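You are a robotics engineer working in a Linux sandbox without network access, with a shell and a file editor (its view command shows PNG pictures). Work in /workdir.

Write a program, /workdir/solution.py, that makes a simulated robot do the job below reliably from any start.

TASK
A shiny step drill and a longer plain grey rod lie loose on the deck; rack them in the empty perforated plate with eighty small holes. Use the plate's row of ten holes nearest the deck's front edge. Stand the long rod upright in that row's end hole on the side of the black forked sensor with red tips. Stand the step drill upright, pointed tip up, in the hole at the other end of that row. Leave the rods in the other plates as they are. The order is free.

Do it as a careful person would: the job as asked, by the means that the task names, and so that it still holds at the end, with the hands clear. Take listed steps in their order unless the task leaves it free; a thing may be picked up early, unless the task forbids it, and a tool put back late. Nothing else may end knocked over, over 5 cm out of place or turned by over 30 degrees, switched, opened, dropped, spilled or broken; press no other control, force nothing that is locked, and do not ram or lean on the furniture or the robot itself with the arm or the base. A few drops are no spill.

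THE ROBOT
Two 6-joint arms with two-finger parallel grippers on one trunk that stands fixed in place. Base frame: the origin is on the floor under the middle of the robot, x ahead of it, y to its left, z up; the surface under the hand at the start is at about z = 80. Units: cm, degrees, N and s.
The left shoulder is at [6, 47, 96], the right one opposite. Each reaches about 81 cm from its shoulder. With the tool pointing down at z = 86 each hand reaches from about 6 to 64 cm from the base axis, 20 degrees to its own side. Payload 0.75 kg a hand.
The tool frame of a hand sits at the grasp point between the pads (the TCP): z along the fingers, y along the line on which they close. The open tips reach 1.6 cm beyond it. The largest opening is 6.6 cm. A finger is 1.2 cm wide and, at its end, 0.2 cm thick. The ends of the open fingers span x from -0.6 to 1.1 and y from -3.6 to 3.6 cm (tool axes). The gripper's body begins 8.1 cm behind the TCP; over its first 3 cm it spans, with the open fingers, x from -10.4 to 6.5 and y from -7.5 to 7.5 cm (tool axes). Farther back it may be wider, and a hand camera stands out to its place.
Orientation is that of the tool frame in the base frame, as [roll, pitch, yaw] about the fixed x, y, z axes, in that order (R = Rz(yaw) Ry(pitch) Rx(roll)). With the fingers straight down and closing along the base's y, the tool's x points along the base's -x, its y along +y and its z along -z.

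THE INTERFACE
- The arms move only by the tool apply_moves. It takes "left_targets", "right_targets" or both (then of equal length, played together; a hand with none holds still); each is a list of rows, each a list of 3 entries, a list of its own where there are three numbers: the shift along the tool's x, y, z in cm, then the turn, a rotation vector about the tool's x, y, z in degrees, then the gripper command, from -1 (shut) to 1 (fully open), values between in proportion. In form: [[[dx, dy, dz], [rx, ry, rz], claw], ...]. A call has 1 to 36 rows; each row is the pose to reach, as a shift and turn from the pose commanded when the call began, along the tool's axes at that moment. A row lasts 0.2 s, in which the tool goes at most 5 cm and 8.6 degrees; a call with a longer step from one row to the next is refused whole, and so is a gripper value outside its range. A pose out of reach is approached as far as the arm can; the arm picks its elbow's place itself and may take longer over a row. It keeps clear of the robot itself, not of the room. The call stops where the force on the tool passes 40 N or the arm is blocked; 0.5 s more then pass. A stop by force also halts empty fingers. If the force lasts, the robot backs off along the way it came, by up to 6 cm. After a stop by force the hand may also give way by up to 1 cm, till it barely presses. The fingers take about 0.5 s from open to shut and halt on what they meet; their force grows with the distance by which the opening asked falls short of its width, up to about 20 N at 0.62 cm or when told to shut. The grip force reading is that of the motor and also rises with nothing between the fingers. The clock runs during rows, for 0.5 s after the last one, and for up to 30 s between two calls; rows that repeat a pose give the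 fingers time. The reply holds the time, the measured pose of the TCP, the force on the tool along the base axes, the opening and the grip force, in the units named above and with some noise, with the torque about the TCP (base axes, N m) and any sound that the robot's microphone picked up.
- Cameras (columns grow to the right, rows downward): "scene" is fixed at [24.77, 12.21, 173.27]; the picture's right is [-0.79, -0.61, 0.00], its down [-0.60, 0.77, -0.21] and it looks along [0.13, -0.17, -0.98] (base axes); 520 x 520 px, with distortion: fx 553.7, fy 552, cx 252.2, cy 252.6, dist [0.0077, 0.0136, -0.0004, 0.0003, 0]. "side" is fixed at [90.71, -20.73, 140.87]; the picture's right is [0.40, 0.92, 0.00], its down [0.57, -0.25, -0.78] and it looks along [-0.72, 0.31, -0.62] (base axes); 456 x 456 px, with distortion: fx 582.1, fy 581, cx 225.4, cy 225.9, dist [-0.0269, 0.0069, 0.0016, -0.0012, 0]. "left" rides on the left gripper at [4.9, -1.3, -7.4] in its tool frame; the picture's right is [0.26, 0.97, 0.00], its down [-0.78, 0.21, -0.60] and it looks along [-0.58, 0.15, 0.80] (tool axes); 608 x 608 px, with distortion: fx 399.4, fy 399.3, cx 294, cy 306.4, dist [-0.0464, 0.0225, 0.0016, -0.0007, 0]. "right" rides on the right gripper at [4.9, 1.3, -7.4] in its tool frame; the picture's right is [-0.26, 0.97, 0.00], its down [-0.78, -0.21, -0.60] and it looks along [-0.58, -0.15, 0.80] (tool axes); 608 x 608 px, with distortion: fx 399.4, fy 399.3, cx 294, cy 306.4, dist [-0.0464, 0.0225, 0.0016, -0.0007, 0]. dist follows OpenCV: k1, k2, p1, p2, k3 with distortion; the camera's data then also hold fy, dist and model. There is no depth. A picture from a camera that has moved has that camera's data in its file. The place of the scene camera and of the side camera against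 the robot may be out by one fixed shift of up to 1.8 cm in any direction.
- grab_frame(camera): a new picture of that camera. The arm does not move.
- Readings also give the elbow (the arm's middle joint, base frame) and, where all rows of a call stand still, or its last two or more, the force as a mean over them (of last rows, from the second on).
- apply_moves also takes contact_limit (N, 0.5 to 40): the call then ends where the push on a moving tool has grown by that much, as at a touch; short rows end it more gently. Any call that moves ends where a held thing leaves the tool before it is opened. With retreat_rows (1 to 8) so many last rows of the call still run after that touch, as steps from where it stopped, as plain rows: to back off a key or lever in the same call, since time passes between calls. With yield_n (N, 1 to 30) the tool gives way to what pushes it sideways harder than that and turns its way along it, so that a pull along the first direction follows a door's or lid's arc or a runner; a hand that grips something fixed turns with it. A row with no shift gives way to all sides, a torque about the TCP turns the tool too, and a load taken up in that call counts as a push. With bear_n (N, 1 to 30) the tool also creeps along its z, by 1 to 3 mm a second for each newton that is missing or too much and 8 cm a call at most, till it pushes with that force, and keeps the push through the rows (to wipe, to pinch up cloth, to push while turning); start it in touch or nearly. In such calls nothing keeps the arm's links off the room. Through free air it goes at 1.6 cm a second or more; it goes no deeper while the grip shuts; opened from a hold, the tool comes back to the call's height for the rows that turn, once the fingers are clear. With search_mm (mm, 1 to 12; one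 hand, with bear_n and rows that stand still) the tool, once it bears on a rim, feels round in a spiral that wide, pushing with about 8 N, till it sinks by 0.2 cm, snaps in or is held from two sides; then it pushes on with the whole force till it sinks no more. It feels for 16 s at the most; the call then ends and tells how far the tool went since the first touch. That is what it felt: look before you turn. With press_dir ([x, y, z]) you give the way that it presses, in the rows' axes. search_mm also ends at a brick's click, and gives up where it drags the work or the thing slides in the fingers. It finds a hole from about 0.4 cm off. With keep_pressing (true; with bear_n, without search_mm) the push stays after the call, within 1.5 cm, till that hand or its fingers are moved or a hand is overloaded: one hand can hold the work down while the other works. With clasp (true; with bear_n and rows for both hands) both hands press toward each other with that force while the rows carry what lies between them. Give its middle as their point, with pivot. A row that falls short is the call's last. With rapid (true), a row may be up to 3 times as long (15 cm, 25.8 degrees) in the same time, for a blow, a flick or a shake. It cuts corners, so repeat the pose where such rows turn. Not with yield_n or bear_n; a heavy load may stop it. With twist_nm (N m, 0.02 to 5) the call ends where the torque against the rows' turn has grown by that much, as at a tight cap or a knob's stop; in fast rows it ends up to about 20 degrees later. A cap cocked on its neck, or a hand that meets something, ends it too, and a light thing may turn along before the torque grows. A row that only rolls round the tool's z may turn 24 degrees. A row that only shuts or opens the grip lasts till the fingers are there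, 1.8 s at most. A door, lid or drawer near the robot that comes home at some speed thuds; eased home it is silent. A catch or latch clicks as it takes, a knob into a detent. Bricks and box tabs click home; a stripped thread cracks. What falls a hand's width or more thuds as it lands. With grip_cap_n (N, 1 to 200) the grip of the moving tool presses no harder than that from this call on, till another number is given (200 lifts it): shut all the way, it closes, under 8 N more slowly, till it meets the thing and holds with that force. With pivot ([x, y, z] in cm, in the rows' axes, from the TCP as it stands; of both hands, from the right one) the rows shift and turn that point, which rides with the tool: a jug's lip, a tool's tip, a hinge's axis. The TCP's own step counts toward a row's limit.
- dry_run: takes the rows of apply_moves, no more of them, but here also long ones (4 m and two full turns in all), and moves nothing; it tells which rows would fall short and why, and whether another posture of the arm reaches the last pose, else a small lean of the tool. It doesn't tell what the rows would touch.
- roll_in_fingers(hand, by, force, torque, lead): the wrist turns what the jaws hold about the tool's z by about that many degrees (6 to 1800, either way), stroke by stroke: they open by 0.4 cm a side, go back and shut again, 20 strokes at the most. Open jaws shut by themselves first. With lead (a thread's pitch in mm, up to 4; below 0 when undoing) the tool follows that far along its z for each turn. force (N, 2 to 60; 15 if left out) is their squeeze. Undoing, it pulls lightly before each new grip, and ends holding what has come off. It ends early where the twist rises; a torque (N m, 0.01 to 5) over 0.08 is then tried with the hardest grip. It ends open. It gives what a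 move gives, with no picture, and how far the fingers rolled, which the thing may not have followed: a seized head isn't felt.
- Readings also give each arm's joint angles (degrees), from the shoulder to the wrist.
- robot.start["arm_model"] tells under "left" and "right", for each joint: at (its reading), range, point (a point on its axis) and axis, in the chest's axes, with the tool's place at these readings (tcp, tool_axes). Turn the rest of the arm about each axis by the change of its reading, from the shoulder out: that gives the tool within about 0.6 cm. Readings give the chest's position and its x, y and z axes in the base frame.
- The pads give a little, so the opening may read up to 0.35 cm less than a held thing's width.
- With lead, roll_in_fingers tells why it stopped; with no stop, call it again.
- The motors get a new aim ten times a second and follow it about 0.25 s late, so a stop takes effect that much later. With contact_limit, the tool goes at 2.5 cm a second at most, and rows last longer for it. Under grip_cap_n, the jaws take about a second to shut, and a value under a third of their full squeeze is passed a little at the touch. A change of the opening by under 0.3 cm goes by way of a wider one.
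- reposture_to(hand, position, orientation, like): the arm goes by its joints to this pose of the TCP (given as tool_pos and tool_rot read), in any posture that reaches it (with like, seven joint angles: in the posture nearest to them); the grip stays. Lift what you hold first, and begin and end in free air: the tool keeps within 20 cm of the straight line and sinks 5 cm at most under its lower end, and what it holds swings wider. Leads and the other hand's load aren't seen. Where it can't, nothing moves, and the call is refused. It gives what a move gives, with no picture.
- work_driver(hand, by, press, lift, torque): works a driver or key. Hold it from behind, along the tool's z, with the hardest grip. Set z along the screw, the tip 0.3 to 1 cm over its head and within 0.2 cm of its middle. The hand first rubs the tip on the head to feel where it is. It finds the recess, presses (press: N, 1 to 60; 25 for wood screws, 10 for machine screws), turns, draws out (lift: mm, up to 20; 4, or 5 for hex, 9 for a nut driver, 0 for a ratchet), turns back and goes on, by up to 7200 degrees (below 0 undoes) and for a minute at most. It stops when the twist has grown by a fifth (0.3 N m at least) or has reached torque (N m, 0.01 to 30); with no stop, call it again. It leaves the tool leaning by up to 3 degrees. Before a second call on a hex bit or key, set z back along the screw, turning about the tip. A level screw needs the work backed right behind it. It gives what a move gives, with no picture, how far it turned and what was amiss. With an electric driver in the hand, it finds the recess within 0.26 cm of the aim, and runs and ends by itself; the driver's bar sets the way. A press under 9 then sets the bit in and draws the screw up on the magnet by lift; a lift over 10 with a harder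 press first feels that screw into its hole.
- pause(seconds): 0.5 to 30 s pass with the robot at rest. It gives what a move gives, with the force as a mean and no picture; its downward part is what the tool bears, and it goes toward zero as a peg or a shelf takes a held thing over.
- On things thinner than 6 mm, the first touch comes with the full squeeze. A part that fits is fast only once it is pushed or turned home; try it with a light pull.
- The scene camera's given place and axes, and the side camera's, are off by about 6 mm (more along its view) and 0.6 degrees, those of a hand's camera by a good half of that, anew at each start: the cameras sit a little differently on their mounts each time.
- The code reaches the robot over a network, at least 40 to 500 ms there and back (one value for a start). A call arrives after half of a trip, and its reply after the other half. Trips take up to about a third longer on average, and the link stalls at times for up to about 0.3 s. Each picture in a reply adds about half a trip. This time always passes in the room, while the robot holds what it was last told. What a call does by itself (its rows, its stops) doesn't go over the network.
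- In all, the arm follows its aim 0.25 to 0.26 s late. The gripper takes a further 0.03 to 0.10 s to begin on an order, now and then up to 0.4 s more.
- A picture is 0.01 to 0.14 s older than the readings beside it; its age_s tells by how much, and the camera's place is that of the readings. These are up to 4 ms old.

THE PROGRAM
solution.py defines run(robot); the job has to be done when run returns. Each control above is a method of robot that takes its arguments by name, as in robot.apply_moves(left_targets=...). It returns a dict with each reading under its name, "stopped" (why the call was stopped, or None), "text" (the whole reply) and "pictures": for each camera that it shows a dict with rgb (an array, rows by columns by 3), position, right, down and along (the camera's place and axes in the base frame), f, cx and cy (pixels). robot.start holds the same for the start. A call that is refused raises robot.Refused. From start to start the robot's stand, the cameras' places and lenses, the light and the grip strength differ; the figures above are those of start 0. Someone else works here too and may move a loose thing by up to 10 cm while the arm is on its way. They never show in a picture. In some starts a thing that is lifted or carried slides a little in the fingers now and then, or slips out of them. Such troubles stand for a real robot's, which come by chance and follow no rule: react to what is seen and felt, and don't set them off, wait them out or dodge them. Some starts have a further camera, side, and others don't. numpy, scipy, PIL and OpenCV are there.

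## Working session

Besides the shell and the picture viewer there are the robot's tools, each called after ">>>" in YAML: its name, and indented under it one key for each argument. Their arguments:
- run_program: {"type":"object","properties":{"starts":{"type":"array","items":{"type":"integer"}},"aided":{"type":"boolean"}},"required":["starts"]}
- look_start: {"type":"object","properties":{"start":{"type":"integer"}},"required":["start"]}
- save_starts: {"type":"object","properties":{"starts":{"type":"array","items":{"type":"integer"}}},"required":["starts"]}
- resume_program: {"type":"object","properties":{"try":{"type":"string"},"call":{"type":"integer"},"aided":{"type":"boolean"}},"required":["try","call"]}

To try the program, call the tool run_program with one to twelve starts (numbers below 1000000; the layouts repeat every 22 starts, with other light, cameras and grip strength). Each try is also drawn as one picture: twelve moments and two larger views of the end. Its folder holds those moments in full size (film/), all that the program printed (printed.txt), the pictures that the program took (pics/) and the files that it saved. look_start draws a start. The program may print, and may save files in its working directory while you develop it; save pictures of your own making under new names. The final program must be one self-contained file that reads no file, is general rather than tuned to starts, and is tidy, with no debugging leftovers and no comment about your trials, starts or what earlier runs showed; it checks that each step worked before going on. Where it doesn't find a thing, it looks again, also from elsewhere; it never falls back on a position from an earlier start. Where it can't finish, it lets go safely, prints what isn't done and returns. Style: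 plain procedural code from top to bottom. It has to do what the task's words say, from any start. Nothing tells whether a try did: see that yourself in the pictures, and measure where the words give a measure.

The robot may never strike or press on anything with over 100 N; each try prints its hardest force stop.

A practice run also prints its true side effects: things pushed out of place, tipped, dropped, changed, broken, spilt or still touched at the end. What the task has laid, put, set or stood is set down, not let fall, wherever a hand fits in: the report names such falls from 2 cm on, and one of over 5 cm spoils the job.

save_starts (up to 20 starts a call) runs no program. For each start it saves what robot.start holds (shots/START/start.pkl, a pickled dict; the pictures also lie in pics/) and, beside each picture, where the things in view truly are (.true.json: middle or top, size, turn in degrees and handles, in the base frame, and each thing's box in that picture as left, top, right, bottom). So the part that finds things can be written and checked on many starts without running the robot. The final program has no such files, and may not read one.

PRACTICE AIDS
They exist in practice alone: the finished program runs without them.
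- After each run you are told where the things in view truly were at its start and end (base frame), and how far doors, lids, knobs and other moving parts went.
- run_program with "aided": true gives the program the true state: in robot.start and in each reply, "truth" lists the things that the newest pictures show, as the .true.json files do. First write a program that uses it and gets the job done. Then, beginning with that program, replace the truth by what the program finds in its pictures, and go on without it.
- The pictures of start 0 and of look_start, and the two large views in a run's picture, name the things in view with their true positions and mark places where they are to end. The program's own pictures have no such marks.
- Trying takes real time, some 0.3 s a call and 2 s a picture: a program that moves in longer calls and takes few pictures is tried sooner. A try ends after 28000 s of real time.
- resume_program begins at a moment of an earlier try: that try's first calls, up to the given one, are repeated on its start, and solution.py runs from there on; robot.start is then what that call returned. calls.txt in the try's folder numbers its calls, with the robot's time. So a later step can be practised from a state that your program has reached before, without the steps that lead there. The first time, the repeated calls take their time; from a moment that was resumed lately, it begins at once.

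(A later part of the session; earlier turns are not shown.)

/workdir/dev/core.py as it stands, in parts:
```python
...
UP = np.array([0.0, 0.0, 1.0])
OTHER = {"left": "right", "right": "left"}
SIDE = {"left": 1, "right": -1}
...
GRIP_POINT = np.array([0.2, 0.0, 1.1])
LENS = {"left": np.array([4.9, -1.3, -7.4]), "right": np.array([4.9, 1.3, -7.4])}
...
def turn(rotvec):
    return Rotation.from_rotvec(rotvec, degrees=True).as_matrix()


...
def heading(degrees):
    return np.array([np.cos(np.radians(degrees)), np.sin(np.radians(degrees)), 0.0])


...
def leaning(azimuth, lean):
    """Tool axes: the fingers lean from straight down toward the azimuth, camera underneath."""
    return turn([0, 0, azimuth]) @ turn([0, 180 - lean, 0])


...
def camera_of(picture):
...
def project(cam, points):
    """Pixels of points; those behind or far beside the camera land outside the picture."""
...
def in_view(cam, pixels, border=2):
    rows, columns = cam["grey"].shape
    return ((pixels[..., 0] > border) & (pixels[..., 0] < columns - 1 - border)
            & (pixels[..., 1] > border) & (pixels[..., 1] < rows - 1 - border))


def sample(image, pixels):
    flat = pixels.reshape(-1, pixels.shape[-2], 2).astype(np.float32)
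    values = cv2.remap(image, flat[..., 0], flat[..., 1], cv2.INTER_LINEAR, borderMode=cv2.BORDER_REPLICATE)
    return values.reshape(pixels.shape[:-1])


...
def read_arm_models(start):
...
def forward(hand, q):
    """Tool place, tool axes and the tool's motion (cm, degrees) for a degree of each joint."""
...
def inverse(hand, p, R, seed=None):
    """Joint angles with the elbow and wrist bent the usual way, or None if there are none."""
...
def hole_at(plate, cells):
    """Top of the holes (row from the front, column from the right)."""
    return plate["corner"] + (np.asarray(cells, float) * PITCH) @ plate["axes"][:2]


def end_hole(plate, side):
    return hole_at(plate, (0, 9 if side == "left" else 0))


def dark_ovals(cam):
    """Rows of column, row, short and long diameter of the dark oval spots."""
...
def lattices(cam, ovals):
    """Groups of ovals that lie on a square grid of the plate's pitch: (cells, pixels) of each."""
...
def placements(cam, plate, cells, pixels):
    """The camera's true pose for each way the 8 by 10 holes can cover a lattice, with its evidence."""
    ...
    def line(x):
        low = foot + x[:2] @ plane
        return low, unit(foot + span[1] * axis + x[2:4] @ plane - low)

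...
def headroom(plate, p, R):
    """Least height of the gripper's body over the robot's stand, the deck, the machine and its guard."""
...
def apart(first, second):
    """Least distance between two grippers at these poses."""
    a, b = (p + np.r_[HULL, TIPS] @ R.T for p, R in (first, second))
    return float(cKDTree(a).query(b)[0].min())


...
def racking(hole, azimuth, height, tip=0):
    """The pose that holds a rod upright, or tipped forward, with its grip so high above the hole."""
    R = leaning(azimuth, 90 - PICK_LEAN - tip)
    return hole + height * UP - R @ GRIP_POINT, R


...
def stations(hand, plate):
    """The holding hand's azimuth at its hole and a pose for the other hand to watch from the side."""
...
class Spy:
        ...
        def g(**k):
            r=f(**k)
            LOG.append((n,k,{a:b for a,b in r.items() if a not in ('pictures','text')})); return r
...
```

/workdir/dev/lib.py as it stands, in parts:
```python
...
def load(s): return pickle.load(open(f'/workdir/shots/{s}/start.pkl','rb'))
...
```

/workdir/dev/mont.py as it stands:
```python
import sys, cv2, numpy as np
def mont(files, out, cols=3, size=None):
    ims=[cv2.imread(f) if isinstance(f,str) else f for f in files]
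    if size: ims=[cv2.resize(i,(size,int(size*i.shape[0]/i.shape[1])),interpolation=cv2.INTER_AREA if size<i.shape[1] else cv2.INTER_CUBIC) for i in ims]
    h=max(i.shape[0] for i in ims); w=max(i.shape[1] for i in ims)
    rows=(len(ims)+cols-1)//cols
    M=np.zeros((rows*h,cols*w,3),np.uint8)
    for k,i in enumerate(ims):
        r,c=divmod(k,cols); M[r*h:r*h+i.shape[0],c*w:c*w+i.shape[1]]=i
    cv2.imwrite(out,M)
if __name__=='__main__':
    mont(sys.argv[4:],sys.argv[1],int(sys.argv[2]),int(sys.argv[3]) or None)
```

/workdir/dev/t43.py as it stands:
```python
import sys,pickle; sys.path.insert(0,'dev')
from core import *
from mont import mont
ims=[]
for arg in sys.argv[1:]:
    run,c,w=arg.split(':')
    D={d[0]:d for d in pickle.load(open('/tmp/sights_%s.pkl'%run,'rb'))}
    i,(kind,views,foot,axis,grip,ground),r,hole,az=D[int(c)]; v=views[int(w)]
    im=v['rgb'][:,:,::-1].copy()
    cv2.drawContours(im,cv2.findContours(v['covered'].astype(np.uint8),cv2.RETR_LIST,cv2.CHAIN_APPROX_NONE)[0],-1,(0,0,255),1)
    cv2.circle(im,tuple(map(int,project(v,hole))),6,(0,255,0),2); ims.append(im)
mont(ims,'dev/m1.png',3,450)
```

>>> run_program:
  starts: [110,113,119,111,112]

```text
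start 110: the program ran to its end; ended at 236 s after 174 calls; force stops 0; side effects: none; picture: runs/027_start110/film.png
truly, at the start (base frame, cm): long carbide rod middle [30.6, 10.0, 80.5], turned -90.0 degrees; plate D row 1 hole 1 top [56.2, 8.3, 86.5], turned -89.0 degrees; step drill middle [32.4, -8.0, 80.5], turned -90.0 degrees; plate D row 1 hole 10 top [56.4, -7.2, 86.5], turned -89.0 degrees; eighty-hole perforated plate middle [62.4, 0.6, 87.6], turned -89.0 degrees; jaws drawer middle [40.2, 23.5, 68.7], slid to 0.0 (shut 0.0, open 42.0)
truly, at the end (base frame, cm): long carbide rod middle [56.2, 8.4, 92.4], turned 79.0 degrees; plate D row 1 hole 1 top [56.2, 8.3, 86.5], turned -89.0 degrees; step drill middle [56.4, -7.2, 90.6], turned 74.0 degrees; plate D row 1 hole 10 top [56.4, -7.2, 86.5], turned -89.0 degrees; green start button middle [48.6, -38.5, 85.0], slid to -0.0 (shut 0.0, open 0.4); blue count clear button middle [48.6, -48.5, 85.0], slid to -0.0 (shut 0.0, open 0.4); cell light switch middle [48.2, -55.6, 85.2], turned to 90.0 degrees (shut 0.0, open 90.0); jaws drawer middle [40.2, 23.5, 68.7], slid to 0.0 (shut 0.0, open 42.0)
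truly, parts that move: jaws drawer slides from 0 (shut) to 420 (open) mm: 0 at the start, 0 to 0 on the way, 0 at the end; green start button slides from 0 (shut) to 4 (open) mm: -0 at the start, -0 to -0 on the way, -0 at the end; black stop button slides from 0 (shut) to 4 (open) mm: -0 at the start, -0 to -0 on the way, -0 at the end; blue count clear button slides from 0 (shut) to 4 (open) mm: -0 at the start, -0 to -0 on the way, -0 at the end; console emergency stop slides from 0 (shut) to 8 (open) mm: 0 at the start, 0 to 0 on the way, 0 at the end; cell light switch turns from 0 (shut) to 90 (open) degrees: 90 at the start, 90 to 90 on the way, 90 at the end; main switch turns from 0 (shut) to 90 (open) degrees: 90 at the start, 90 to 90 on the way, 90 at the end; collets drawer slides from 0 (shut) to 420 (open) mm: 0 at the start, 0 to 0 on the way, 0 at the end
The drill stands in its hole.
The rod stands in its hole.

start 113: the program ran to its end; ended at 218 s after 168 calls; force stops 0; side effects: none; picture: runs/027_start113/film.png
truly, at the start (base frame, cm): long carbide rod middle [30.6, 10.0, 80.5], turned -90.0 degrees; plate D row 1 hole 1 top [56.2, 8.2, 86.5], turned -89.0 degrees; step drill middle [32.4, -8.0, 80.5], turned -90.0 degrees; plate D row 1 hole 10 top [56.4, -7.2, 86.5], turned -89.0 degrees; jaws drawer middle [40.2, 23.5, 68.7], slid to 0.0 (shut 0.0, open 42.0); eighty-hole perforated plate middle [62.4, 0.6, 87.6], turned -89.0 degrees; green start button middle [48.6, -38.5, 85.0], slid to -0.0 (shut 0.0, open 0.4); black stop button middle [48.6, -43.5, 85.0], slid to -0.0 (shut 0.0, open 0.4)
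truly, at the end (base frame, cm): long carbide rod middle [56.1, 8.3, 92.4], turned 68.0 degrees; plate D row 1 hole 1 top [56.2, 8.3, 86.5], turned -89.0 degrees; step drill middle [56.4, -7.2, 90.6], turned -24.0 degrees; plate D row 1 hole 10 top [56.4, -7.2, 86.5], turned -89.0 degrees; green start button middle [48.6, -38.5, 85.0], slid to -0.0 (shut 0.0, open 0.4); black stop button middle [48.6, -43.5, 85.0], slid to -0.0 (shut 0.0, open 0.4); console emergency stop middle [46.9, -60.0, 93.5], slid to 0.0 (shut 0.0, open 0.8); cell light switch middle [48.1, -55.6, 85.2], turned to 90.0 degrees (shut 0.0, open 90.0); jaws drawer middle [40.2, 23.5, 68.7], slid to 0.0 (shut 0.0, open 42.0); main switch middle [48.1, -63.1, 85.2], turned to 90.0 degrees (shut 0.0, open 90.0)
truly, parts that move: jaws drawer slides from 0 (shut) to 420 (open) mm: 0 at the start, 0 to 0 on the way, 0 at the end; green start button slides from 0 (shut) to 4 (open) mm: -0 at the start, -0 to -0 on the way, -0 at the end; black stop button slides from 0 (shut) to 4 (open) mm: -0 at the start, -0 to -0 on the way, -0 at the end; console emergency stop slides from 0 (shut) to 8 (open) mm: 0 at the start, 0 to 0 on the way, 0 at the end; cell light switch turns from 0 (shut) to 90 (open) degrees: 90 at the start, 90 to 90 on the way, 90 at the end; main switch turns from 0 (shut) to 90 (open) degrees: 90 at the start, 90 to 90 on the way, 90 at the end
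The drill stands in its hole.
The rod stands in its hole.

start 119: the program ran to its end; ended at 214 s after 162 calls; force stops 0; side effects: none; picture: runs/027_start119/film.png
truly, at the start (base frame, cm): long carbide rod middle [30.6, 10.0, 80.5], turned -90.0 degrees; plate D row 1 hole 1 top [56.2, 8.3, 86.5], turned -89.0 degrees; step drill middle [32.4, -8.0, 80.5], turned -90.0 degrees; plate D row 1 hole 10 top [56.4, -7.2, 86.5], turned -89.0 degrees; green start button middle [48.6, -38.5, 85.0], slid to -0.0 (shut 0.0, open 0.4); eighty-hole perforated plate middle [62.4, 0.6, 87.6], turned -89.0 degrees; black stop button middle [48.6, -43.5, 85.0], slid to -0.0 (shut 0.0, open 0.4); blue count clear button middle [48.6, -48.5, 85.0], slid to -0.0 (shut 0.0, open 0.4); jaws drawer middle [40.2, 23.5, 68.7], slid to 0.0 (shut 0.0, open 42.0)
truly, at the end (base frame, cm): long carbide rod middle [56.2, 8.2, 92.4], turned 79.0 degrees; plate D row 1 hole 1 top [56.2, 8.3, 86.5], turned -89.0 degrees; step drill middle [56.4, -7.2, 90.6], turned 70.0 degrees; plate D row 1 hole 10 top [56.4, -7.2, 86.5], turned -89.0 degrees; green start button middle [48.6, -38.5, 85.0], slid to -0.0 (shut 0.0, open 0.4); black stop button middle [48.6, -43.5, 85.0], slid to -0.0 (shut 0.0, open 0.4); blue count clear button middle [48.6, -48.5, 85.0], slid to -0.0 (shut 0.0, open 0.4); cell light switch middle [48.2, -55.6, 85.2], turned to 90.0 degrees (shut 0.0, open 90.0); jaws drawer middle [40.2, 23.5, 68.7], slid to 0.0 (shut 0.0, open 42.0); main switch middle [48.2, -63.1, 85.2], turned to 90.0 degrees (shut 0.0, open 90.0)
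truly, parts that move: green start button slides from 0 (shut) to 4 (open) mm: -0 at the start, -0 to -0 on the way, -0 at the end; black stop button slides from 0 (shut) to 4 (open) mm: -0 at the start, -0 to -0 on the way, -0 at the end; blue count clear button slides from 0 (shut) to 4 (open) mm: -0 at the start, -0 to -0 on the way, -0 at the end; jaws drawer slides from 0 (shut) to 420 (open) mm: 0 at the start, 0 to 0 on the way, 0 at the end; cell light switch turns from 0 (shut) to 90 (open) degrees: 90 at the start, 90 to 90 on the way, 90 at the end; main switch turns from 0 (shut) to 90 (open) degrees: 90 at the start, 90 to 90 on the way, 90 at the end; console emergency stop slides from 0 (shut) to 8 (open) mm: 0 at the start, 0 to 0 on the way, 0 at the end; collets drawer slides from 0 (shut) to 420 (open) mm: 0 at the start, 0 to 0 on the way, 0 at the end
The drill stands in its hole.
The rod stands in its hole.

start 111: the program ran to its end; ended at 193 s after 125 calls; force stops 0; side effects: none; picture: runs/027_start111/film.png
truly, at the start (base frame, cm): long carbide rod middle [30.6, 0.0, 80.5], turned -90.0 degrees; plate D row 1 hole 1 top [56.2, -1.8, 86.5], turned -89.0 degrees; step drill middle [32.4, -18.0, 80.5], turned -90.0 degrees; plate D row 1 hole 10 top [56.4, -17.2, 86.5], turned -89.0 degrees; jaws drawer middle [40.2, 13.5, 68.7], slid to 0.0 (shut 0.0, open 42.0); eighty-hole perforated plate middle [62.4, -9.4, 87.6], turned -89.0 degrees; blue count clear button middle [48.6, -58.5, 85.0], slid to -0.0 (shut 0.0, open 0.4)
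truly, at the end (base frame, cm): long carbide rod middle [56.2, -1.7, 92.4], turned 77.0 degrees; plate D row 1 hole 1 top [56.2, -1.8, 86.5], turned -89.0 degrees; step drill middle [56.4, -17.3, 90.6], turned 73.0 degrees; plate D row 1 hole 10 top [56.4, -17.2, 86.5], turned -89.0 degrees; green start button middle [48.6, -48.5, 85.0], slid to -0.0 (shut 0.0, open 0.4); black stop button middle [48.6, -53.5, 85.0], slid to -0.0 (shut 0.0, open 0.4); blue count clear button middle [48.6, -58.5, 85.0], slid to -0.0 (shut 0.0, open 0.4); console emergency stop middle [46.9, -70.0, 93.5], slid to 0.0 (shut 0.0, open 0.8); cell light switch middle [48.1, -65.6, 85.2], turned to 90.0 degrees (shut 0.0, open 90.0)
truly, parts that move: jaws drawer slides from 0 (shut) to 420 (open) mm: 0 at the start, 0 to 0 on the way, 0 at the end; blue count clear button slides from 0 (shut) to 4 (open) mm: -0 at the start, -0 to -0 on the way, -0 at the end; console emergency stop slides from 0 (shut) to 8 (open) mm: 0 at the start, 0 to 0 on the way, 0 at the end; cell light switch turns from 0 (shut) to 90 (open) degrees: 90 at the start, 90 to 90 on the way, 90 at the end; green start button slides from 0 (shut) to 4 (open) mm: -0 at the start, -0 to -0 on the way, -0 at the end; black stop button slides from 0 (shut) to 4 (open) mm: -0 at the start, -0 to -0 on the way, -0 at the end; collets drawer slides from 0 (shut) to 420 (open) mm: 0 at the start, 0 to 0 on the way, 0 at the end; narrow cupboard door turns from 0 (shut) to 100 (open) degrees: 0 at the start, 0 to 0 on the way, 0 at the end
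The drill stands in its hole.
The rod stands in its hole.

start 112: the program ran to its end; ended at 323 s after 207 calls; force stops 0; side effects: none; picture: runs/027_start112/film.png
truly, at the start (base frame, cm): long carbide rod middle [30.6, 5.0, 80.5], turned -90.0 degrees; plate D row 1 hole 1 top [56.2, 3.3, 86.5], turned -89.0 degrees; step drill middle [32.4, -13.0, 80.5], turned -90.0 degrees; plate D row 1 hole 10 top [56.4, -12.2, 86.5], turned -89.0 degrees; jaws drawer middle [40.2, 18.5, 68.7], slid to 0.0 (shut 0.0, open 42.0); eighty-hole perforated plate middle [62.4, -4.4, 87.6], turned -89.0 degrees
truly, at the end (base frame, cm): long carbide rod middle [56.1, 3.3, 92.4], turned 111.0 degrees; plate D row 1 hole 1 top [56.2, 3.3, 86.5], turned -89.0 degrees; step drill middle [56.4, -12.2, 90.6], turned 72.0 degrees; plate D row 1 hole 10 top [56.4, -12.2, 86.5], turned -89.0 degrees; green start button middle [48.6, -43.5, 85.0], slid to -0.0 (shut 0.0, open 0.4); cell light switch middle [48.2, -60.6, 85.2], turned to 90.0 degrees (shut 0.0, open 90.0); jaws drawer middle [40.2, 18.5, 68.7], slid to 0.0 (shut 0.0, open 42.0)
truly, parts that move: jaws drawer slides from 0 (shut) to 420 (open) mm: 0 at the start, 0 to 0 on the way, 0 at the end; green start button slides from 0 (shut) to 4 (open) mm: -0 at the start, -0 to -0 on the way, -0 at the end; black stop button slides from 0 (shut) to 4 (open) mm: -0 at the start, -0 to -0 on the way, -0 at the end; console emergency stop slides from 0 (shut) to 8 (open) mm: 0 at the start, 0 to 0 on the way, 0 at the end; cell light switch turns from 0 (shut) to 90 (open) degrees: 90 at the start, 90 to 90 on the way, 90 at the end
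The drill stands in its hole.
The rod stands in its hole.
```

```bash
cd /workdir && for f in runs/027_*/notes.txt; do awk -v f=$(echo $f | cut -d/ -f2) '/ az /{k=$3} / hover /{h=1;next} h&&/ foot /{printf "%s %s %s %s | ", (n++==0?f:""), k, $(NF-3), $(NF-2); h=0} END{print ""}' $f; done; python3 dev/brief.py 027 | cut -c1-330; sed -n '/rod az/,$p' runs/027_start112/notes.txt | cut -c1-125
```

```text
027_start110 drill nNone/73 m-1/5 |  drill nNone/73 m-1/5 |  drill nNone/72 m-1/5 |  drill nNone/73 m-1/5 |  drill nNone/72 m-1/5 |  drill n54/72 m1/5 |  rod n64/61 m2/5 | 
027_start111 drill n46/72 m3/6 |  rod n64/59 m2/3 | 
027_start112 drill n54/73 m2/6 |  rod n55/70 m3/7 | 
027_start113 drill n55/76 m1/6 |  rod n63/59 m2/5 | 
027_start119 drill n39/76 m2/5 |  rod n66/53 m2/4 | 
110 | drill az-13 t-0.02 hold4.9 SLIDE+0.5@25 n18/u0 d2.45 [.91.] | rod az-12 t0.61 hold5.2 n18/u0 d2.55 [.92.78] T225.9
111 | drill az-21 t-0.46 hold4.8 n10/u0 d2.41 [.851.] | rod az-15 t-0.44 hold5.1 n12/u0 d2.51 [.81.7] T183.2
112 | drill az-21 t0.78 hold4.7 n10/u0 d2.46 [.59.99] | rod az-11 t-0.16 STOP stopped in@76 EMPTY-lifted@76 | rod az-11 t-0.22 hold5.1 n34/u0 d2.39 [.9.82] T312.5
113 | drill az-12 nolook t0.56 hold4.9 n13/u0 d2.45 [.871.] | rod az-11 t-1.47 hold4.9 n21/u1 d2.37 [.93.75] T206.4
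119 | drill az-15 t0.46 hold5.3 n21/u0 d2.44 [.891.] | rod az-11 t0.38 hold4.7 n13/u1 d2.48 [.86.78] T202.5
 67 119.4 rod az -11 bar (([29.78, 7.75, 80.14]), -179)
 69 122.0 pick look 11 (([30.98, 7.67, 80.37]), 3, 'L11.7 f1.1')
 71 124.4 pick look 4 (([31.69, 7.49, 80.55]), 1, 'L11.8 f1.1')
 74 131.7 touch -0.16 | [32.08, 7.45, 81.24] F[ 0 -2 -1] gap 3.62 q[ 68 31 101 -42 45 -80]
 75 133.6 shut | [31.99, 7.65, 81.15] F[0 3 0] gap 1.04 q[ 68 31 101 -42 46 -82]
 76 136.2 STOP stopped in row 9 (left hand): the held thing left the tool; the commanded pose is now the measured one | [31.8
 76 136.2 lifted | [31.88, 7.73, 88.47] F[ 1 -4 5] gap 0.0 q[ 68 23 97 -35 55 -92]
 80 141.7 rod az -11 bar (([29.66, 9.02, 80.42]), 179)
 83 145.6 pick look 11 (([30.84, 9. , 80.28]), 2, 'L11.7 f1.0')
 86 149.3 pick look 4 (([31.54, 8.86, 80.6 ]), 1, 'L11.9 f0.9')
 89 156.8 touch -0.22 | [31.87, 8.85, 81.24] F[-2 4 0] gap 3.6 q[ 68 29 105 -44 43 -80]
 90 159.0 shut | [31.85, 8.87, 81.24] F[-1 3 0] gap 1.04 q[ 68 29 105 -43 43 -80]
 91 162.1 lifted | [31.71, 9.25, 90.84] F[ 1 1 -11] gap 1.04 q[ 68 19 100 -34 56 -94]
 92 162.1 hold [ 4.58 -0.25 3.79] [-0.86 0.02 -0.51] free 5.14 clear 0.96 end 0.00 1.11
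 94 171.3 staged | [36.49, 7.66, 97.42] F[ 4 -14 -5] gap 1.04 q[ 69 14 109 -78 49 110]
 98 181.7 hover | [51.92, 4.92, 98.93] F[-16 20 -6] gap 1.04 q[ 50 33 66 -35 50 55]
100 181.7 foot [-4.93 -1.13 4.99] lean [8.6 0. ] free 5.37 clear 0.86 end 0.00 2.28 n55/70 m3/7 elbow 66
103 186.7 foot [-0.07 -0.54 2.42] lean [5. 0.6] free 5.44 clear 0.81 end 0.00 2.13 n45/65 m6/11 elbow 62
106 191.2 foot [ 0.03 -0.06 1.92] lean [3.7 0.1] free 5.46 clear 0.82 end 0.00 2.23 n42/64 m6/11 elbow 64
109 195.8 foot [-0.02 -0.04 1.14] lean [ 3.6 -0.1] free 5.44 clear 0.83 end 0.00 2.50 n44/67 m6/10 elbow 64
112 200.3 foot [0.04 0.14 0.86] lean [ 5. -0.3] free 5.46 clear 0.82 end 0.00 1.31 n47/67 m6/11 elbow 64
115 204.8 foot [-0.14 0.01 0.79] lean [ 4.4 -0. ] free 5.49 clear 0.80 end 0.00 1.25 n47/64 m6/11 elbow 65
118 208.0 foot [-0.17 -0.02 -0.07] lean [5.2 0.1] free 5.38 clear 0.85 end 0.00 1.37 n48/66 m6/10 elbow 66
121 211.4 foot [-0.13 -0.02 -0.09] lean [6.2 0. ] free 5.43 clear 0.83 end 0.00 1.31 n49/64 m6/11 elbow 66
124 214.5 foot [-0.12 -0.03 -0.1 ] lean [9.7 0.1] free 5.34 clear 0.83 end 0.02 1.33 n45/67 m6/11 elbow 65
127 217.6 foot [-0.12 -0.01 -0.12] lean [12. -0.2] free 5.36 clear 0.79 end 0.00 1.37 n46/67 m7/11 elbow 65
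130 220.8 foot [-0.09 -0.01 -0.16] lean [14.6 -0.2] free 5.31 clear 0.80 end 0.00 1.29 n45/64 m6/11 elbow 65
133 224.1 foot [-0.21 0.05 -0.13] lean [12.3 0.1] free 5.34 clear 0.83 end -0.04 1.38 n48/66 m6/11 elbow 63
136 228.6 foot [-0.25 -0.25 2.62] lean [ 4.3 -0.7] free 5.37 clear 0.79 end 0.00 2.16 n37/64 m6/11 elbow 70
139 233.0 foot [-0.01 -0.09 1.4 ] lean [3.9 0.1] free 5.50 clear 0.78 end 0.00 2.37 n42/67 m7/11 elbow 71
142 237.4 foot [-0.04 -0.03 1.05] lean [ 4.4 -0.1] free 5.46 clear 0.76 end 0.00 2.51 n44/62 m7/11 elbow 71
145 240.9 foot [ 0.04 -0.02 -0.02] lean [ 4.9 -0.2] free 5.33 clear 0.81 end 0.02 1.33 n46/64 m7/11 elbow 72
148 244.1 foot [ 0.1 -0.04 -0.03] lean [ 4.6 -0.3] free 5.34 clear 0.82 end -0.02 1.34 n46/63 m7/11 elbow 72
151 247.2 foot [ 0.07 -0.06 -0.05] lean [ 4.7 -0.1] free 5.34 clear 0.80 end 0.00 1.32 n45/63 m6/11 elbow 73
154 250.5 foot [-0.07 0.07 -0.2 ] lean [1. 0.8] free 5.28 clear 0.82 end 0.00 1.25 n46/66 m7/10 elbow 73
157 253.0 foot [-0.05 0.07 -0.16] lean [0.7 0.7] free 5.30 clear 0.79 end 0.00 1.29 n45/66 m7/11 elbow 73
160 256.1 foot [ 0.06 0.09 -0.08] lean [0.4 0.8] free 5.30 clear 0.83 end 0.00 1.35 n45/64 m7/11 elbow 73
163 259.2 foot [ 0.09 0.06 -0.01] lean [0.4 0.8] free 5.32 clear 0.81 end 0.00 1.25 n45/63 m7/11 elbow 73
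166 262.6 foot [-0.06 0.07 -0.12] lean [-1.6 0. ] free 5.27 clear 0.76 end 0.00 1.33 n47/62 m7/11 elbow 72
169 267.1 foot [0.48 0.27 4.94] lean [3.2 1.1] free 5.23 clear 0.53 end 0.00 2.42 n28/64 m6/11 elbow 61
172 271.5 foot [ 0.01 -0.15 2.01] lean [ 2.2 -0.2] free 5.35 clear 0.82 end 0.00 2.29 n46/65 m6/11 elbow 63
175 276.1 foot [0.02 0.04 1.02] lean [ 3.1 -0.5] free 5.39 clear 0.79 end 0.00 2.67 n47/65 m7/11 elbow 62
178 280.6 foot [-0.04 0.09 0.73] lean [ 4.6 -0.4] free 5.50 clear 0.84 end 0.00 1.34 n47/65 m6/11 elbow 61
181 285.1 foot [-0.07 -0. 0.67] lean [ 4.8 -0. ] free 5.47 clear 0.83 end 0.02 1.27 n47/65 m6/11 elbow 62
184 288.2 foot [-0.07 0. -0.11] lean [5. 0.2] free 5.43 clear 0.84 end 0.00 1.26 n50/62 m6/10 elbow 63
187 291.3 foot [-0.06 0.04 -0.59] lean [ 5.3 -0. ] free 5.45 clear 0.87 end 0.00 1.30 n49/63 m6/11 elbow 63
190 294.6 foot [-0.09 0.07 -1.17] lean [5.1 0.3] free 5.43 clear 0.80 end 0.00 1.30 n47/63 m6/10 elbow 64
190 294.6 sink [0.4 0.02 4.24] depth 1.17 | [56.67, 5.46, 92.91] F[ 8 -7 5] gap 1.04 q[ 46 41 64 -38 41 57]
193 297.9 foot [-0.23 0.05 -1.55] lean [6.6 1. ] free 5.29 clear 0.73 end -0.06 0.58 n42/62 m6/11 elbow 65
193 297.9 sink [0.4 0.06 3.7 ] depth 1.55 | [56.49, 5.53, 92.4] F[ 7 -6 4] gap 1.04 q[ 47 41 65 -39 40 58]
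196 301.3 foot [-0.26 0.05 -1.93] lean [5.8 1. ] free 5.21 clear 0.71 end 0.00 0.55 n32/62 m6/11 elbow 66
196 301.3 sink [0.29 0.09 3.26] depth 1.93 | [56.42, 5.56, 91.98] F[ 7 -6 5] gap 1.04 q[ 47 41 66 -40 40 59]
199 304.4 foot [-0.16 0.04 -2.39] lean [1.5 0.5] free 5.29 clear 0.81 end 0.00 1.13 n29/61 m6/11 elbow 67
199 304.4 sink [-0. 0.08 2.9 ] depth 2.39 | [56.27, 5.59, 91.61] F[ 4 -3 6] gap 1.04 q[ 47 41 67 -41 39 60]
204 312.5 stands [0.9 0.82]
```

```bash
cd /workdir && grep -l search_mm runs/*/calls.txt | tr '\n' ' '; cat > dev/t54.py <<'E'
import glob,re,sys,numpy as np
rows=[]
for fn in sorted(glob.glob('runs/%s_*/notes.txt'%sys.argv[1])):
    seq=[]; kind=None
    for l in open(fn):
        w=l.split()
        if len(w)>3 and w[3]=='az': kind=w[2]
        if w[2]=='foot':
            f=np.array(re.search(r'foot \[(.*?)\]',l)[1].split(),float); a=np.array(re.search(r'lean \[(.*?)\]',l)[1].split(),float); seq.append((kind,f,a))
    for i in range(1,len(seq)):
        if seq[i-1][1][2]>0.4 and seq[i][1][2]<0.15 and seq[i][0]==seq[i-1][0] and np.linalg.norm(seq[i-1][1][:2]+[0.085,0])<0.125:
            j=i
            while j<len(seq) and seq[j][0]==seq[i][0] and -0.35<seq[j][1][2]<0.2 and j<i+5: j+=1
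            ok=j<len(seq) and seq[j][1][2]<=-0.35
            rows.append((seq[i][0],ok,j-i,*seq[i-1][1],*seq[i][1],*seq[i][2],fn[5:-10]))
for k in('drill','rod'):
    for ok in (True,False):
        Q=[r for r in rows if r[0]==k and r[1]==ok]
        if not Q: continue
        A=np.array([r[2:-1] for r in Q]); print(k,ok,len(Q),'pushes',np.bincount(A[:,0].astype(int)),'before',A[:,1:4].mean(0).round(2),'at',A[:,4:7].mean(0).round(2),A[:,4:7].std(0).round(2),'drift sd',(A[:,4:6]-A[:,1:3]).std(0).round(2))
        for r in Q:
            if not ok or r[2]>=2: print('   ',r[2],np.round(r[3:6],2),np.round(r[6:9],2),r[-1])
E
python3 dev/t54.py '02[2-7]'; for r in 027_start110; do python3 dev/replay.py $r 60 | tail -1; grep ' foot ' runs/$r/notes.txt | head -6 | cut -c1-110; done
```

```text
drill True 27 pushes [ 7 16  4] before [-0.08  0.    0.88] at [-0.01 -0.01 -0.22] [0.04 0.05 0.19] drift sd [0.05 0.05]
    2 [-0.04 -0.03  1.  ] [ 0.09 -0.03  0.08] 023_start5
    2 [-0.06 -0.07  0.81] [ 0.04 -0.09  0.08] 025_start115
    2 [-0.08 -0.    0.49] [-0.01 -0.05 -0.02] 025_start119
    2 [-0.02  0.03  0.67] [-0.02  0.14  0.14] 026_start9
drill False 10 pushes [0 3 1 3 3] before [-0.07 -0.    0.84] at [-0.02 -0.03  0.02] [0.15 0.17 0.07] drift sd [0.14 0.16]
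    3 [-0.06 -0.    0.82] [ 0.06 -0.05  0.04] 022_start14
    4 [-0.04 -0.07  0.75] [ 0.08 -0.04  0.  ] 022_start14
    4 [-0.03 -0.01  1.1 ] [ 0.09 -0.09  0.  ] 022_start14
    1 [-0.09  0.    1.2 ] [0.07 0.16 0.13] 024_start9
    1 [-0.11  0.04  1.26] [-0.06  0.28  0.12] 024_start9
    4 [-0.09  0.05  0.85] [ 0.02 -0.09 -0.04] 025_start117
    2 [-0.03 -0.    0.56] [0.04 0.06 0.  ] 025_start119
    1 [-0.11  0.06  0.8 ] [-0.06 -0.04 -0.11] 025_start119
    3 [-0.09 -0.03  0.56] [ 0.01 -0.07 -0.02] 026_start113
    3 [-0.08 -0.05  0.55] [-0.43 -0.42  0.06] 026_start113
rod True 28 pushes [ 8 17  3] before [-0.09  0.    0.8 ] at [-0.06  0.05 -0.19] [0.04 0.05 0.16] drift sd [0.05 0.06]
    2 [-0.03  0.06  0.94] [ 0.02  0.13 -0.02] 022_start37
    2 [-0.12  0.03  0.51] [0.02 0.13 0.01] 025_start111
    2 [-0.11  0.07  1.12] [-0.12 -0.   -0.07] 025_start112
rod False 15 pushes [0 0 2 3 5 5] before [-0.09 -0.01  0.92] at [ 0.01 -0.02 -0.03] [0.1  0.08 0.03] drift sd [0.1  0.06]
    2 [-0.06  0.07  0.54] [-0.08  0.16  0.03] 022_start101
    4 [-0.1  -0.07  0.67] [-0.13 -0.07 -0.02] 022_start102
    4 [-0.1  -0.05  1.05] [ 0.04 -0.05 -0.04] 024_start11
    3 [-0.03  0.02  0.81] [ 0.    0.06 -0.04] 024_start11
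    4 [-0.1   0.03  0.82] [ 0.05 -0.02 -0.07] 024_start11
    3 [-0.09  0.    0.82] [ 0.14 -0.01 -0.05] 024_start11
    4 [-0.13 -0.04  1.28] [ 0.    0.04 -0.01] 024_start11
    2 [-0.11  0.01  1.02] [ 0.13 -0.06 -0.04] 024_start11
    5 [-0.1  -0.07  1.01] [ 0.06 -0.13 -0.03] 025_start110
    5 [-0.12 -0.    0.95] [-0.01 -0.1  -0.01] 026_start110
    3 [-0.05  0.05  1.15] [ 0.16 -0.06  0.02] 026_start119
    5 [-0.1  -0.07  0.76] [ 0.01 -0.11 -0.03] 027_start110
    5 [-0.14  0.01  0.79] [-0.17 -0.02 -0.07] 027_start112
    5 [-0.04 -0.03  1.05] [ 0.04 -0.02 -0.02] 027_start112
    4 [-0.06 -0.    1.03] [-0.15  0.09 -0.07] 027_start113
9 sights
 25  50.9 foot [-5.93 0.2 2.8 ] lean [16.5 0.2] free 5.40 clear 0.78 end 0.00 1.65 nNone/73 m-1/5 elbow 50
 29  54.8 foot [-6.07 1.55 3.67] lean [16.2 -0.2] free 5.38 clear 0.83 end 0.00 1.67 nNone/73 m-1/5 elbow 43
 34  60.0 foot [-6.34 -0.82 2.7 ] lean [16.6 0.3] free 5.36 clear 0.82 end 0.00 1.74 nNone/72 m-1/5 elbow 56
 39  64.9 foot [-4.64 1.1 4.45] lean [16.4 -1.4] free 5.38 clear 0.71 end 0.00 1.60 nNone/73 m-1/5 elbow 44
 44  69.9 foot [-7.27 0.16 2.52] lean [15.7 0.5] free 5.48 clear 0.76 end 0.00 1.74 nNone/72 m-1/5 elbow 53
 49  75.0 foot [-5.29 2.48 3.88] lean [13.5 0.5] free 5.36 clear 0.80 end 0.00 1.95 n54/72 m1/5 elbow 38
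```

```bash
cd /workdir && grep -m3 contact_limit runs/027_start110/calls.txt | cut -c1-200; python3 dev/t43.py 027_start110:25:0 027_start110:29:0 027_start110:34:0; cat > dev/t55.py <<'E'
import sys,pickle; sys.path.insert(0,'dev')
from core import *
for arg in sys.argv[1:]:
    run,c=arg.split(':'); D={d[0]:d for d in pickle.load(open('/tmp/sights_%s.pkl'%run,'rb'))}
    i,(kind,views,foot,axis,grip,ground),r,hole,az=D[int(c)]; cam=views[0]['given']
    yaw=float(sys.argv[0] and 0.4); plate={'corner':hole,'axes':turn([0,0,yaw]).T}
    O=[(s,o['at']-cam['at'],len(cells)) for cells,pixels in sorted(lattices(cam,dark_ovals(cam)),key=lambda g:-len(g[0]))[:3] for s,o in placements(cam,plate,cells,pixels)]
    print(arg)
    for s,d,n in sorted(O,key=lambda o:-(o[0]-o[1]@o[1]/8))[:4]: print('   ev %.1f prior %.1f'%(s,-d@d/8),d,n)
E
python3 dev/t55.py 027_start110:25 027_start110:29 027_start110:34 027_start110:49
```

```text
027_start110:25
   ev 32.4 prior -0.0 [-0.26 -0.12 -0.43] 60
   ev 32.4 prior -0.4 [-0.28  1.6  -0.43] 60
   ev 31.2 prior -0.5 [-0.25 -1.84 -0.43] 60
   ev 30.0 prior -1.4 [-0.29  3.32 -0.43] 60
027_start110:29
   ev 30.6 prior -0.0 [-0.25 -0.11 -0.46] 59
   ev 30.6 prior -0.5 [-0.24 -1.83 -0.46] 59
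   ev 28.6 prior -0.4 [-0.27  1.61 -0.46] 59
   ev 28.8 prior -1.6 [-0.23 -3.55 -0.46] 59
027_start110:34
   ev 33.6 prior -0.0 [-0.31 -0.13 -0.4 ] 61
   ev 33.6 prior -0.4 [-0.32  1.59 -0.4 ] 61
   ev 32.6 prior -1.4 [-0.34  3.31 -0.4 ] 61
   ev 30.6 prior -0.5 [-0.3  -1.85 -0.4 ] 61
027_start110:49
   ev 27.6 prior -0.0 [-0.24 -0.11 -0.46] 53
   ev 27.0 prior -0.5 [-0.23 -1.83 -0.46] 53
   ev 26.4 prior -1.6 [-0.22 -3.55 -0.46] 53
   ev 24.2 prior -0.4 [-0.25  1.61 -0.46] 53
```

View /workdir/dev/m1.png

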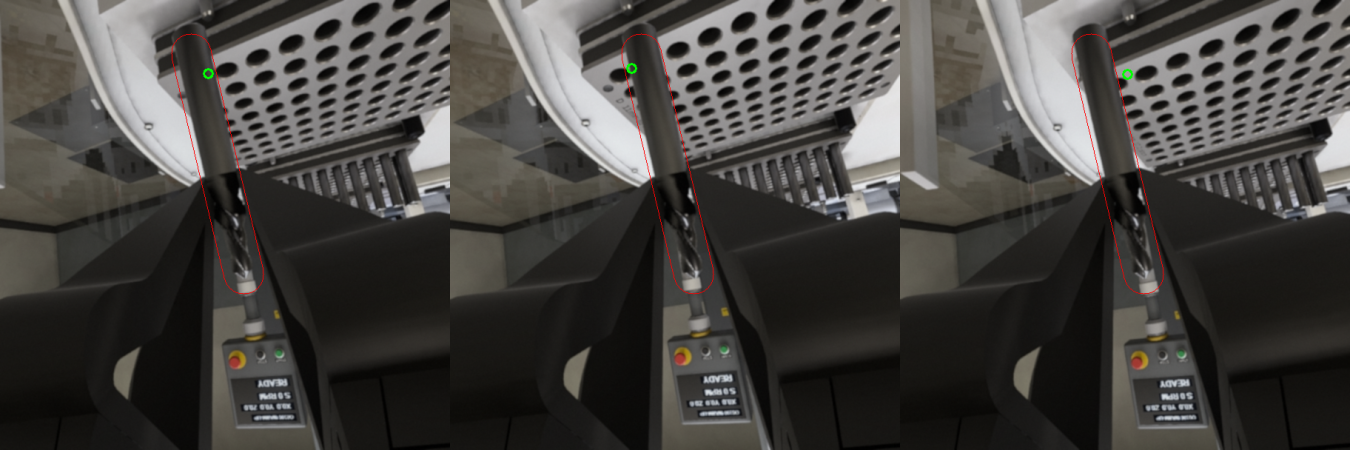

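```bash
cd /workdir && cat > dev/t56.py <<'E'
import sys,pickle; sys.path.insert(0,'dev')
from core import *
from lib import load
st=load(0); read_arm_models(st)
rng=np.random.default_rng(0)
CAM={}
for hand in OTHER:
    c=camera_of(st['pictures'][hand]); p=np.array(st[hand+'_tool_pos']); R=Rotation.from_euler('xyz',st[hand+'_tool_rot'],degrees=True).as_matrix()
    c['tool']=c['axes']@R; CAM[hand]=c
corners=np.array([(i, j) for i in (-0.5, 0, 0.5) for j in (-0.5, 0, 0.5) if i or j])
wide=np.array([(i,j) for i in range(-1,9) for j in range(-1,11)]); isin=(wide>=0).all(1)&(wide[:,0]<8)&(wide[:,1]<10)
ERR=[(rng.normal(0,0.6,3),rng.normal(0,3,3)) for _ in range(30)]
def margin(hand,plate,p,R):
    c=CAM[hand]; out=[]
    cam=dict(c,at=LENS[hand],axes=c['tool']); ax=leaning(0,60).T@UP; foot=GRIP_POINT-5*ax
    cov=np.zeros_like(c['grey']); e=project(cam,foot+np.outer([0.5,8],ax)); cv2.line(cov,*map(tuple,e.astype(int).tolist()),1,54); cov[245:]=1
    for dp,dr in ERR:
        RR=turn(dr)@R; cam=dict(c,at=p+dp+R@LENS[hand],axes=c['tool']@RR.T)
        ar=project(cam,hole_at(plate,wide[:,None]+corners)); seen=in_view(cam,ar).all(1)&(sample(cov,ar).sum(1)<1.5)
        ev=(seen*np.where(isin,0.5,-0.4)).reshape(10,12); s=lambda i,j:ev[1+i:9+i,1+j:11+j].sum()
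        out.append(s(0,0)-max(s(1,0),s(-1,0),s(0,1),s(0,-1)))
    return np.percentile(out,[5,50])
P={y0:{'corner':np.array([56.4,-7.2+y0,89.]),'axes':turn([0,0,1]).T} for y0 in (0,-5,-10)}
ST={(y0,h):stations(h,P[y0]) for y0 in P for h in OTHER}
R_=[]
for back,inward,tip,up,yaw in product((4.5,8),(-1.5,0,2,4),(16,24),(3.5,5.5),(0,8,16,24)):
    M=[];E=[];A=[];H=[];W=[]
    for (y0,hand),(az,watch) in ST.items():
        plate=P[y0]; hole=end_hole(plate,hand)
        a=az-SIDE[hand]*yaw if hand=='right' else az
        ps=racking(hole-back*heading(az)+inward*heading(az-90*SIDE[hand]),a,5+up,tip); q=inverse(hand,*ps)
        M.append(margin(hand,plate,*ps)); E.append(0 if q is None else q[2]); W.append(0 if q is None else q[4]); A.append(apart(watch,ps)); H.append(headroom(plate,*ps))
    M=np.array(M); R_.append((M[1::2,0].min(),back,inward,tip,up,yaw,M[0::2,0].min(),M[1::2,1].min(),M[0::2,1].min(),min(E[1::2]),min(E[0::2]),min(W),min(A),min(H)))
print('Rmin back inw tip up yaw | Lmin Rmed Lmed elbR elbL wrist apart head')
for r in sorted(R_,reverse=True)[:14]: print(np.round(r,1))
print()
for r in sorted([r for r in R_ if r[1]==4.5 and r[2]<=2 and r[4]==3.5 and r[3]==16],reverse=True): print(np.round(r,1))
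E
time python3 dev/t56.py
```

```text
Rmin back inw tip up yaw | Lmin Rmed Lmed elbR elbL wrist apart head
[ 4.2  8.   4.  16.   5.5 24.   2.4  4.7  4.9 57.5 48.9 50.2  3.1 15.7]
[ 3.8  8.   4.  16.   3.5 24.   2.   5.5  5.1 60.5 52.4 47.6  2.9 13.7]
[ 3.2  8.   4.  24.   5.5 16.   2.4  4.7  3.2 36.9 32.7 58.3  3.5 15.3]
[ 3.2  4.5  4.  16.   3.5 24.   1.6  3.8  4.9 54.8 36.1 48.   3.3 10. ]
[ 3.   8.   4.  16.   5.5 16.   2.4  4.4  4.9 49.6 48.9 50.2  3.1 15.7]
[ 3.   8.   4.  16.   3.5 16.   2.   4.9  5.1 53.1 52.4 47.6  2.9 13.7]
[ 2.9  8.   2.  16.   5.5 24.   1.6  4.6  2.8 65.4 55.9 47.9  5.  16.3]
[ 2.9  4.5  4.  24.   5.5 24.   2.   3.7  4.7 36.7  0.   0.   4.7 12.3]
[ 2.8  8.   4.  24.   3.5 16.   1.4  4.1  2.8 42.1 38.7 55.2  2.9 13.3]
[ 2.8  8.   4.  24.   5.5 24.   2.4  5.1  3.2 45.8 32.7 58.3  3.5 15.9]
[ 2.8  8.   4.  24.   3.5 24.   1.4  3.2  2.8 49.9 38.7 55.2  2.9 13.9]
[ 2.7  4.5  4.  24.   3.5 24.   1.6  4.1  3.2 41.9  0.   0.   4.1 10.3]
[ 2.7  8.   2.  16.   3.5 24.   1.2  5.3  2.4 68.1 59.  45.3  4.9 14.3]
[ 2.6  8.   2.  24.   3.5 24.   1.   3.3  2.4 58.9 47.4 52.9  4.9 14.4]

[ 1.   4.5  2.  16.   3.5 24.   0.8  3.5  2.  63.  45.5 45.7  5.1  8.1]
[ 0.4  4.5 -1.5 16.   3.5 24.   0.9  1.1  1.6 74.8 57.2 42.1  8.5  3.2]
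[ 0.2  4.5  2.  16.   3.5  0.   0.8  0.8  2.  34.8 45.5 46.2  5.1  9.4]
[ 0.2  4.5  0.  16.   3.5 24.   0.8  1.2  1.2 70.  52.7 43.6  7.   4.2]
[ 0.   4.5  2.  16.   3.5 16.   0.8  1.6  2.  56.5 45.5 46.2  5.1  9.1]
[ 0.   4.5  2.  16.   3.5  8.   0.8  0.5  2.  47.7 45.5 46.2  5.1 10. ]
[ 0.   4.5  0.  16.   3.5 16.   0.8  0.4  1.2 64.5 52.7 43.8  7.   5.5]
[ 0.   4.5  0.  16.   3.5  8.   0.8  0.4  1.2 57.3 52.7 43.8  7.   8. ]
[ 0.   4.5  0.  16.   3.5  0.   0.8  1.   1.2 47.9 52.7 43.8  7.  10. ]
[ 0.   4.5 -1.5 16.   3.5 16.   0.9  0.5  1.6 69.8 57.2 42.1  8.5  3.2]
[ 0.   4.5 -1.5 16.   3.5  8.   0.9  0.8  1.6 63.3 57.2 42.1  8.5  3.2]
[ 0.   4.5 -1.5 16.   3.5  0.   0.9  2.   1.6 55.2 57.2 42.1  8.5  4.5]
real	0m5.255s
user	0m5.341s
sys	0m0.032s
```

```bash
cd /workdir && sed '/^R_=\[\]/,$d' dev/t56.py > dev/t57.py && cat >> dev/t57.py <<'E'
print('back inw tip up az | min med elbows')
R_=[]
for back,inward,tip,up,a in product((8,10),(4,5.5,7),(12,16),(4,5.5),(0,5,10)):
    M=[];E=[];W=[];H=[]
    for (y0,hand),(az,watch) in ST.items():
        plate=P[y0]; hole=end_hole(plate,hand)
        ps=racking(hole-[back,SIDE[hand]*inward,0],-SIDE[hand]*a,5+up,tip); q=inverse(hand,*ps)
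        M.append(margin(hand,plate,*ps)); E.append(0 if q is None else q[2]); W.append(0 if q is None else q[4]); H.append(headroom(plate,*ps))
    M=np.array(M); R_.append((M[:,0].min(),back,inward,tip,up,a,M[:,1].min(),min(E),min(W),min(H)))
for r in sorted(R_,reverse=True)[:10]: print(np.round(r,1))
for (y0,hand),(az,watch) in ST.items():
    o=OTHER[hand]; p0=np.array([28,32*SIDE[o],108.]); q0=inverse(o,p0,leaning(-20*SIDE[o],0)); q1=inverse(o,*watch,q0)
    hov=racking(end_hole(P[y0],hand)-4.5*heading(az),az,8.5,10)
    print(y0,hand,np.round([apart((p0+(watch[0]-p0)*t,forward(o,q0+(q1-q0)*t)[1]),hov) for t in np.linspace(0.4,1,7)],1))
E
python3 dev/t57.py
```

```text
back inw tip up az | min med elbows
[ 5.4 10.   7.  12.   5.5 10.   5.8  0.   0.  19. ]
[ 5.  10.   7.  12.   5.5  5.   5.8  0.   0.  19. ]
[ 5.  10.   5.5 12.   5.5 10.   5.8 28.6 42.2 19. ]
[ 4.7  8.   7.  12.   4.  10.   5.9  0.   0.  17.5]
[ 4.7 10.   7.  12.   4.   5.   5.9  0.   0.  17.5]
[ 4.6  8.   5.5 16.   5.5 10.   5.8  0.   0.  19.2]
[ 4.6  8.   5.5 12.   4.  10.   5.9 22.  39.7 17.5]
[ 4.6  8.   7.  12.   4.   5.   5.9  0.   0.  17.5]
[ 4.6 10.   5.5 12.   4.  10.   5.8 33.4 40.5 17.5]
[ 4.6  8.   7.  16.   5.5 10.   5.8  0.   0.  19.2]
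0 left [22.3 20.1 17.5 14.8 12.1  9.5  6.9]
0 right [16.8 15.7 14.7 12.3 10.1  8.3  6.9]
-5 left [19.9 18.2 15.9 13.6 11.3  9.1  6.9]
-5 right [17.8 16.2 15.  13.  10.5  8.4  6.9]
-10 left [18.1 16.5 14.5 12.6 10.6  8.8  6.9]
-10 right [20.7 18.5 16.7 14.4 11.4  8.8  6.9]
```

```bash
cd /workdir && sed -i 's/product((8,10),(4,5.5,7),(12,16),(4,5.5),(0,5,10))/product((10,12,14),(4,5,6),(8,12),(3,4.5),(-5,0,5,10))/; s/for r in sorted(R_,reverse=True)\[:10\]/for r in sorted([r for r in R_ if r[7]>46],reverse=True)[:14]/; /^for (y0,hand),(az,watch) in ST.items():$/,$d' dev/t57.py && python3 dev/t57.py
```

```text
back inw tip up az | min med elbows
[ 4.8 14.   6.   8.   4.5 10.   5.8 46.7 42.8 18.7]
[ 4.7 12.   5.   8.   4.5 10.   5.8 47.7 40.3 18.7]
[ 4.5 12.   5.   8.   3.  10.   5.8 50.  39.  17.2]
[ 4.2 14.   5.   8.   3.  10.   5.8 54.  40.6 17.2]
[ 4.  14.   6.   8.   3.  10.   5.8 49.1 41.5 17.2]
[ 3.9 14.   5.   8.   4.5 10.   5.8 51.9 41.9 18.7]
[ 3.4 14.   5.  12.   4.5 10.   5.5 47.3 42.9 19.2]
[ 3.2 14.   5.   8.   3.   5.   5.7 47.1 46.  17.2]
[ 3.2 14.   4.  12.   4.5 10.   5.5 52.4 41.9 19.2]
[ 3.2 14.   4.  12.   3.   5.   4.2 48.4 45.4 17.7]
[ 3.2 14.   4.   8.   4.5 10.   5.8 56.5 41.  18.7]
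[ 3.2 14.   4.   8.   4.5  5.   4.7 50.2 46.4 18.7]
[ 3.2 14.   4.   8.   3.  10.   5.8 58.5 39.7 17.2]
[ 3.2 14.   4.   8.   3.   5.   4.2 52.4 45.1 17.2]
```

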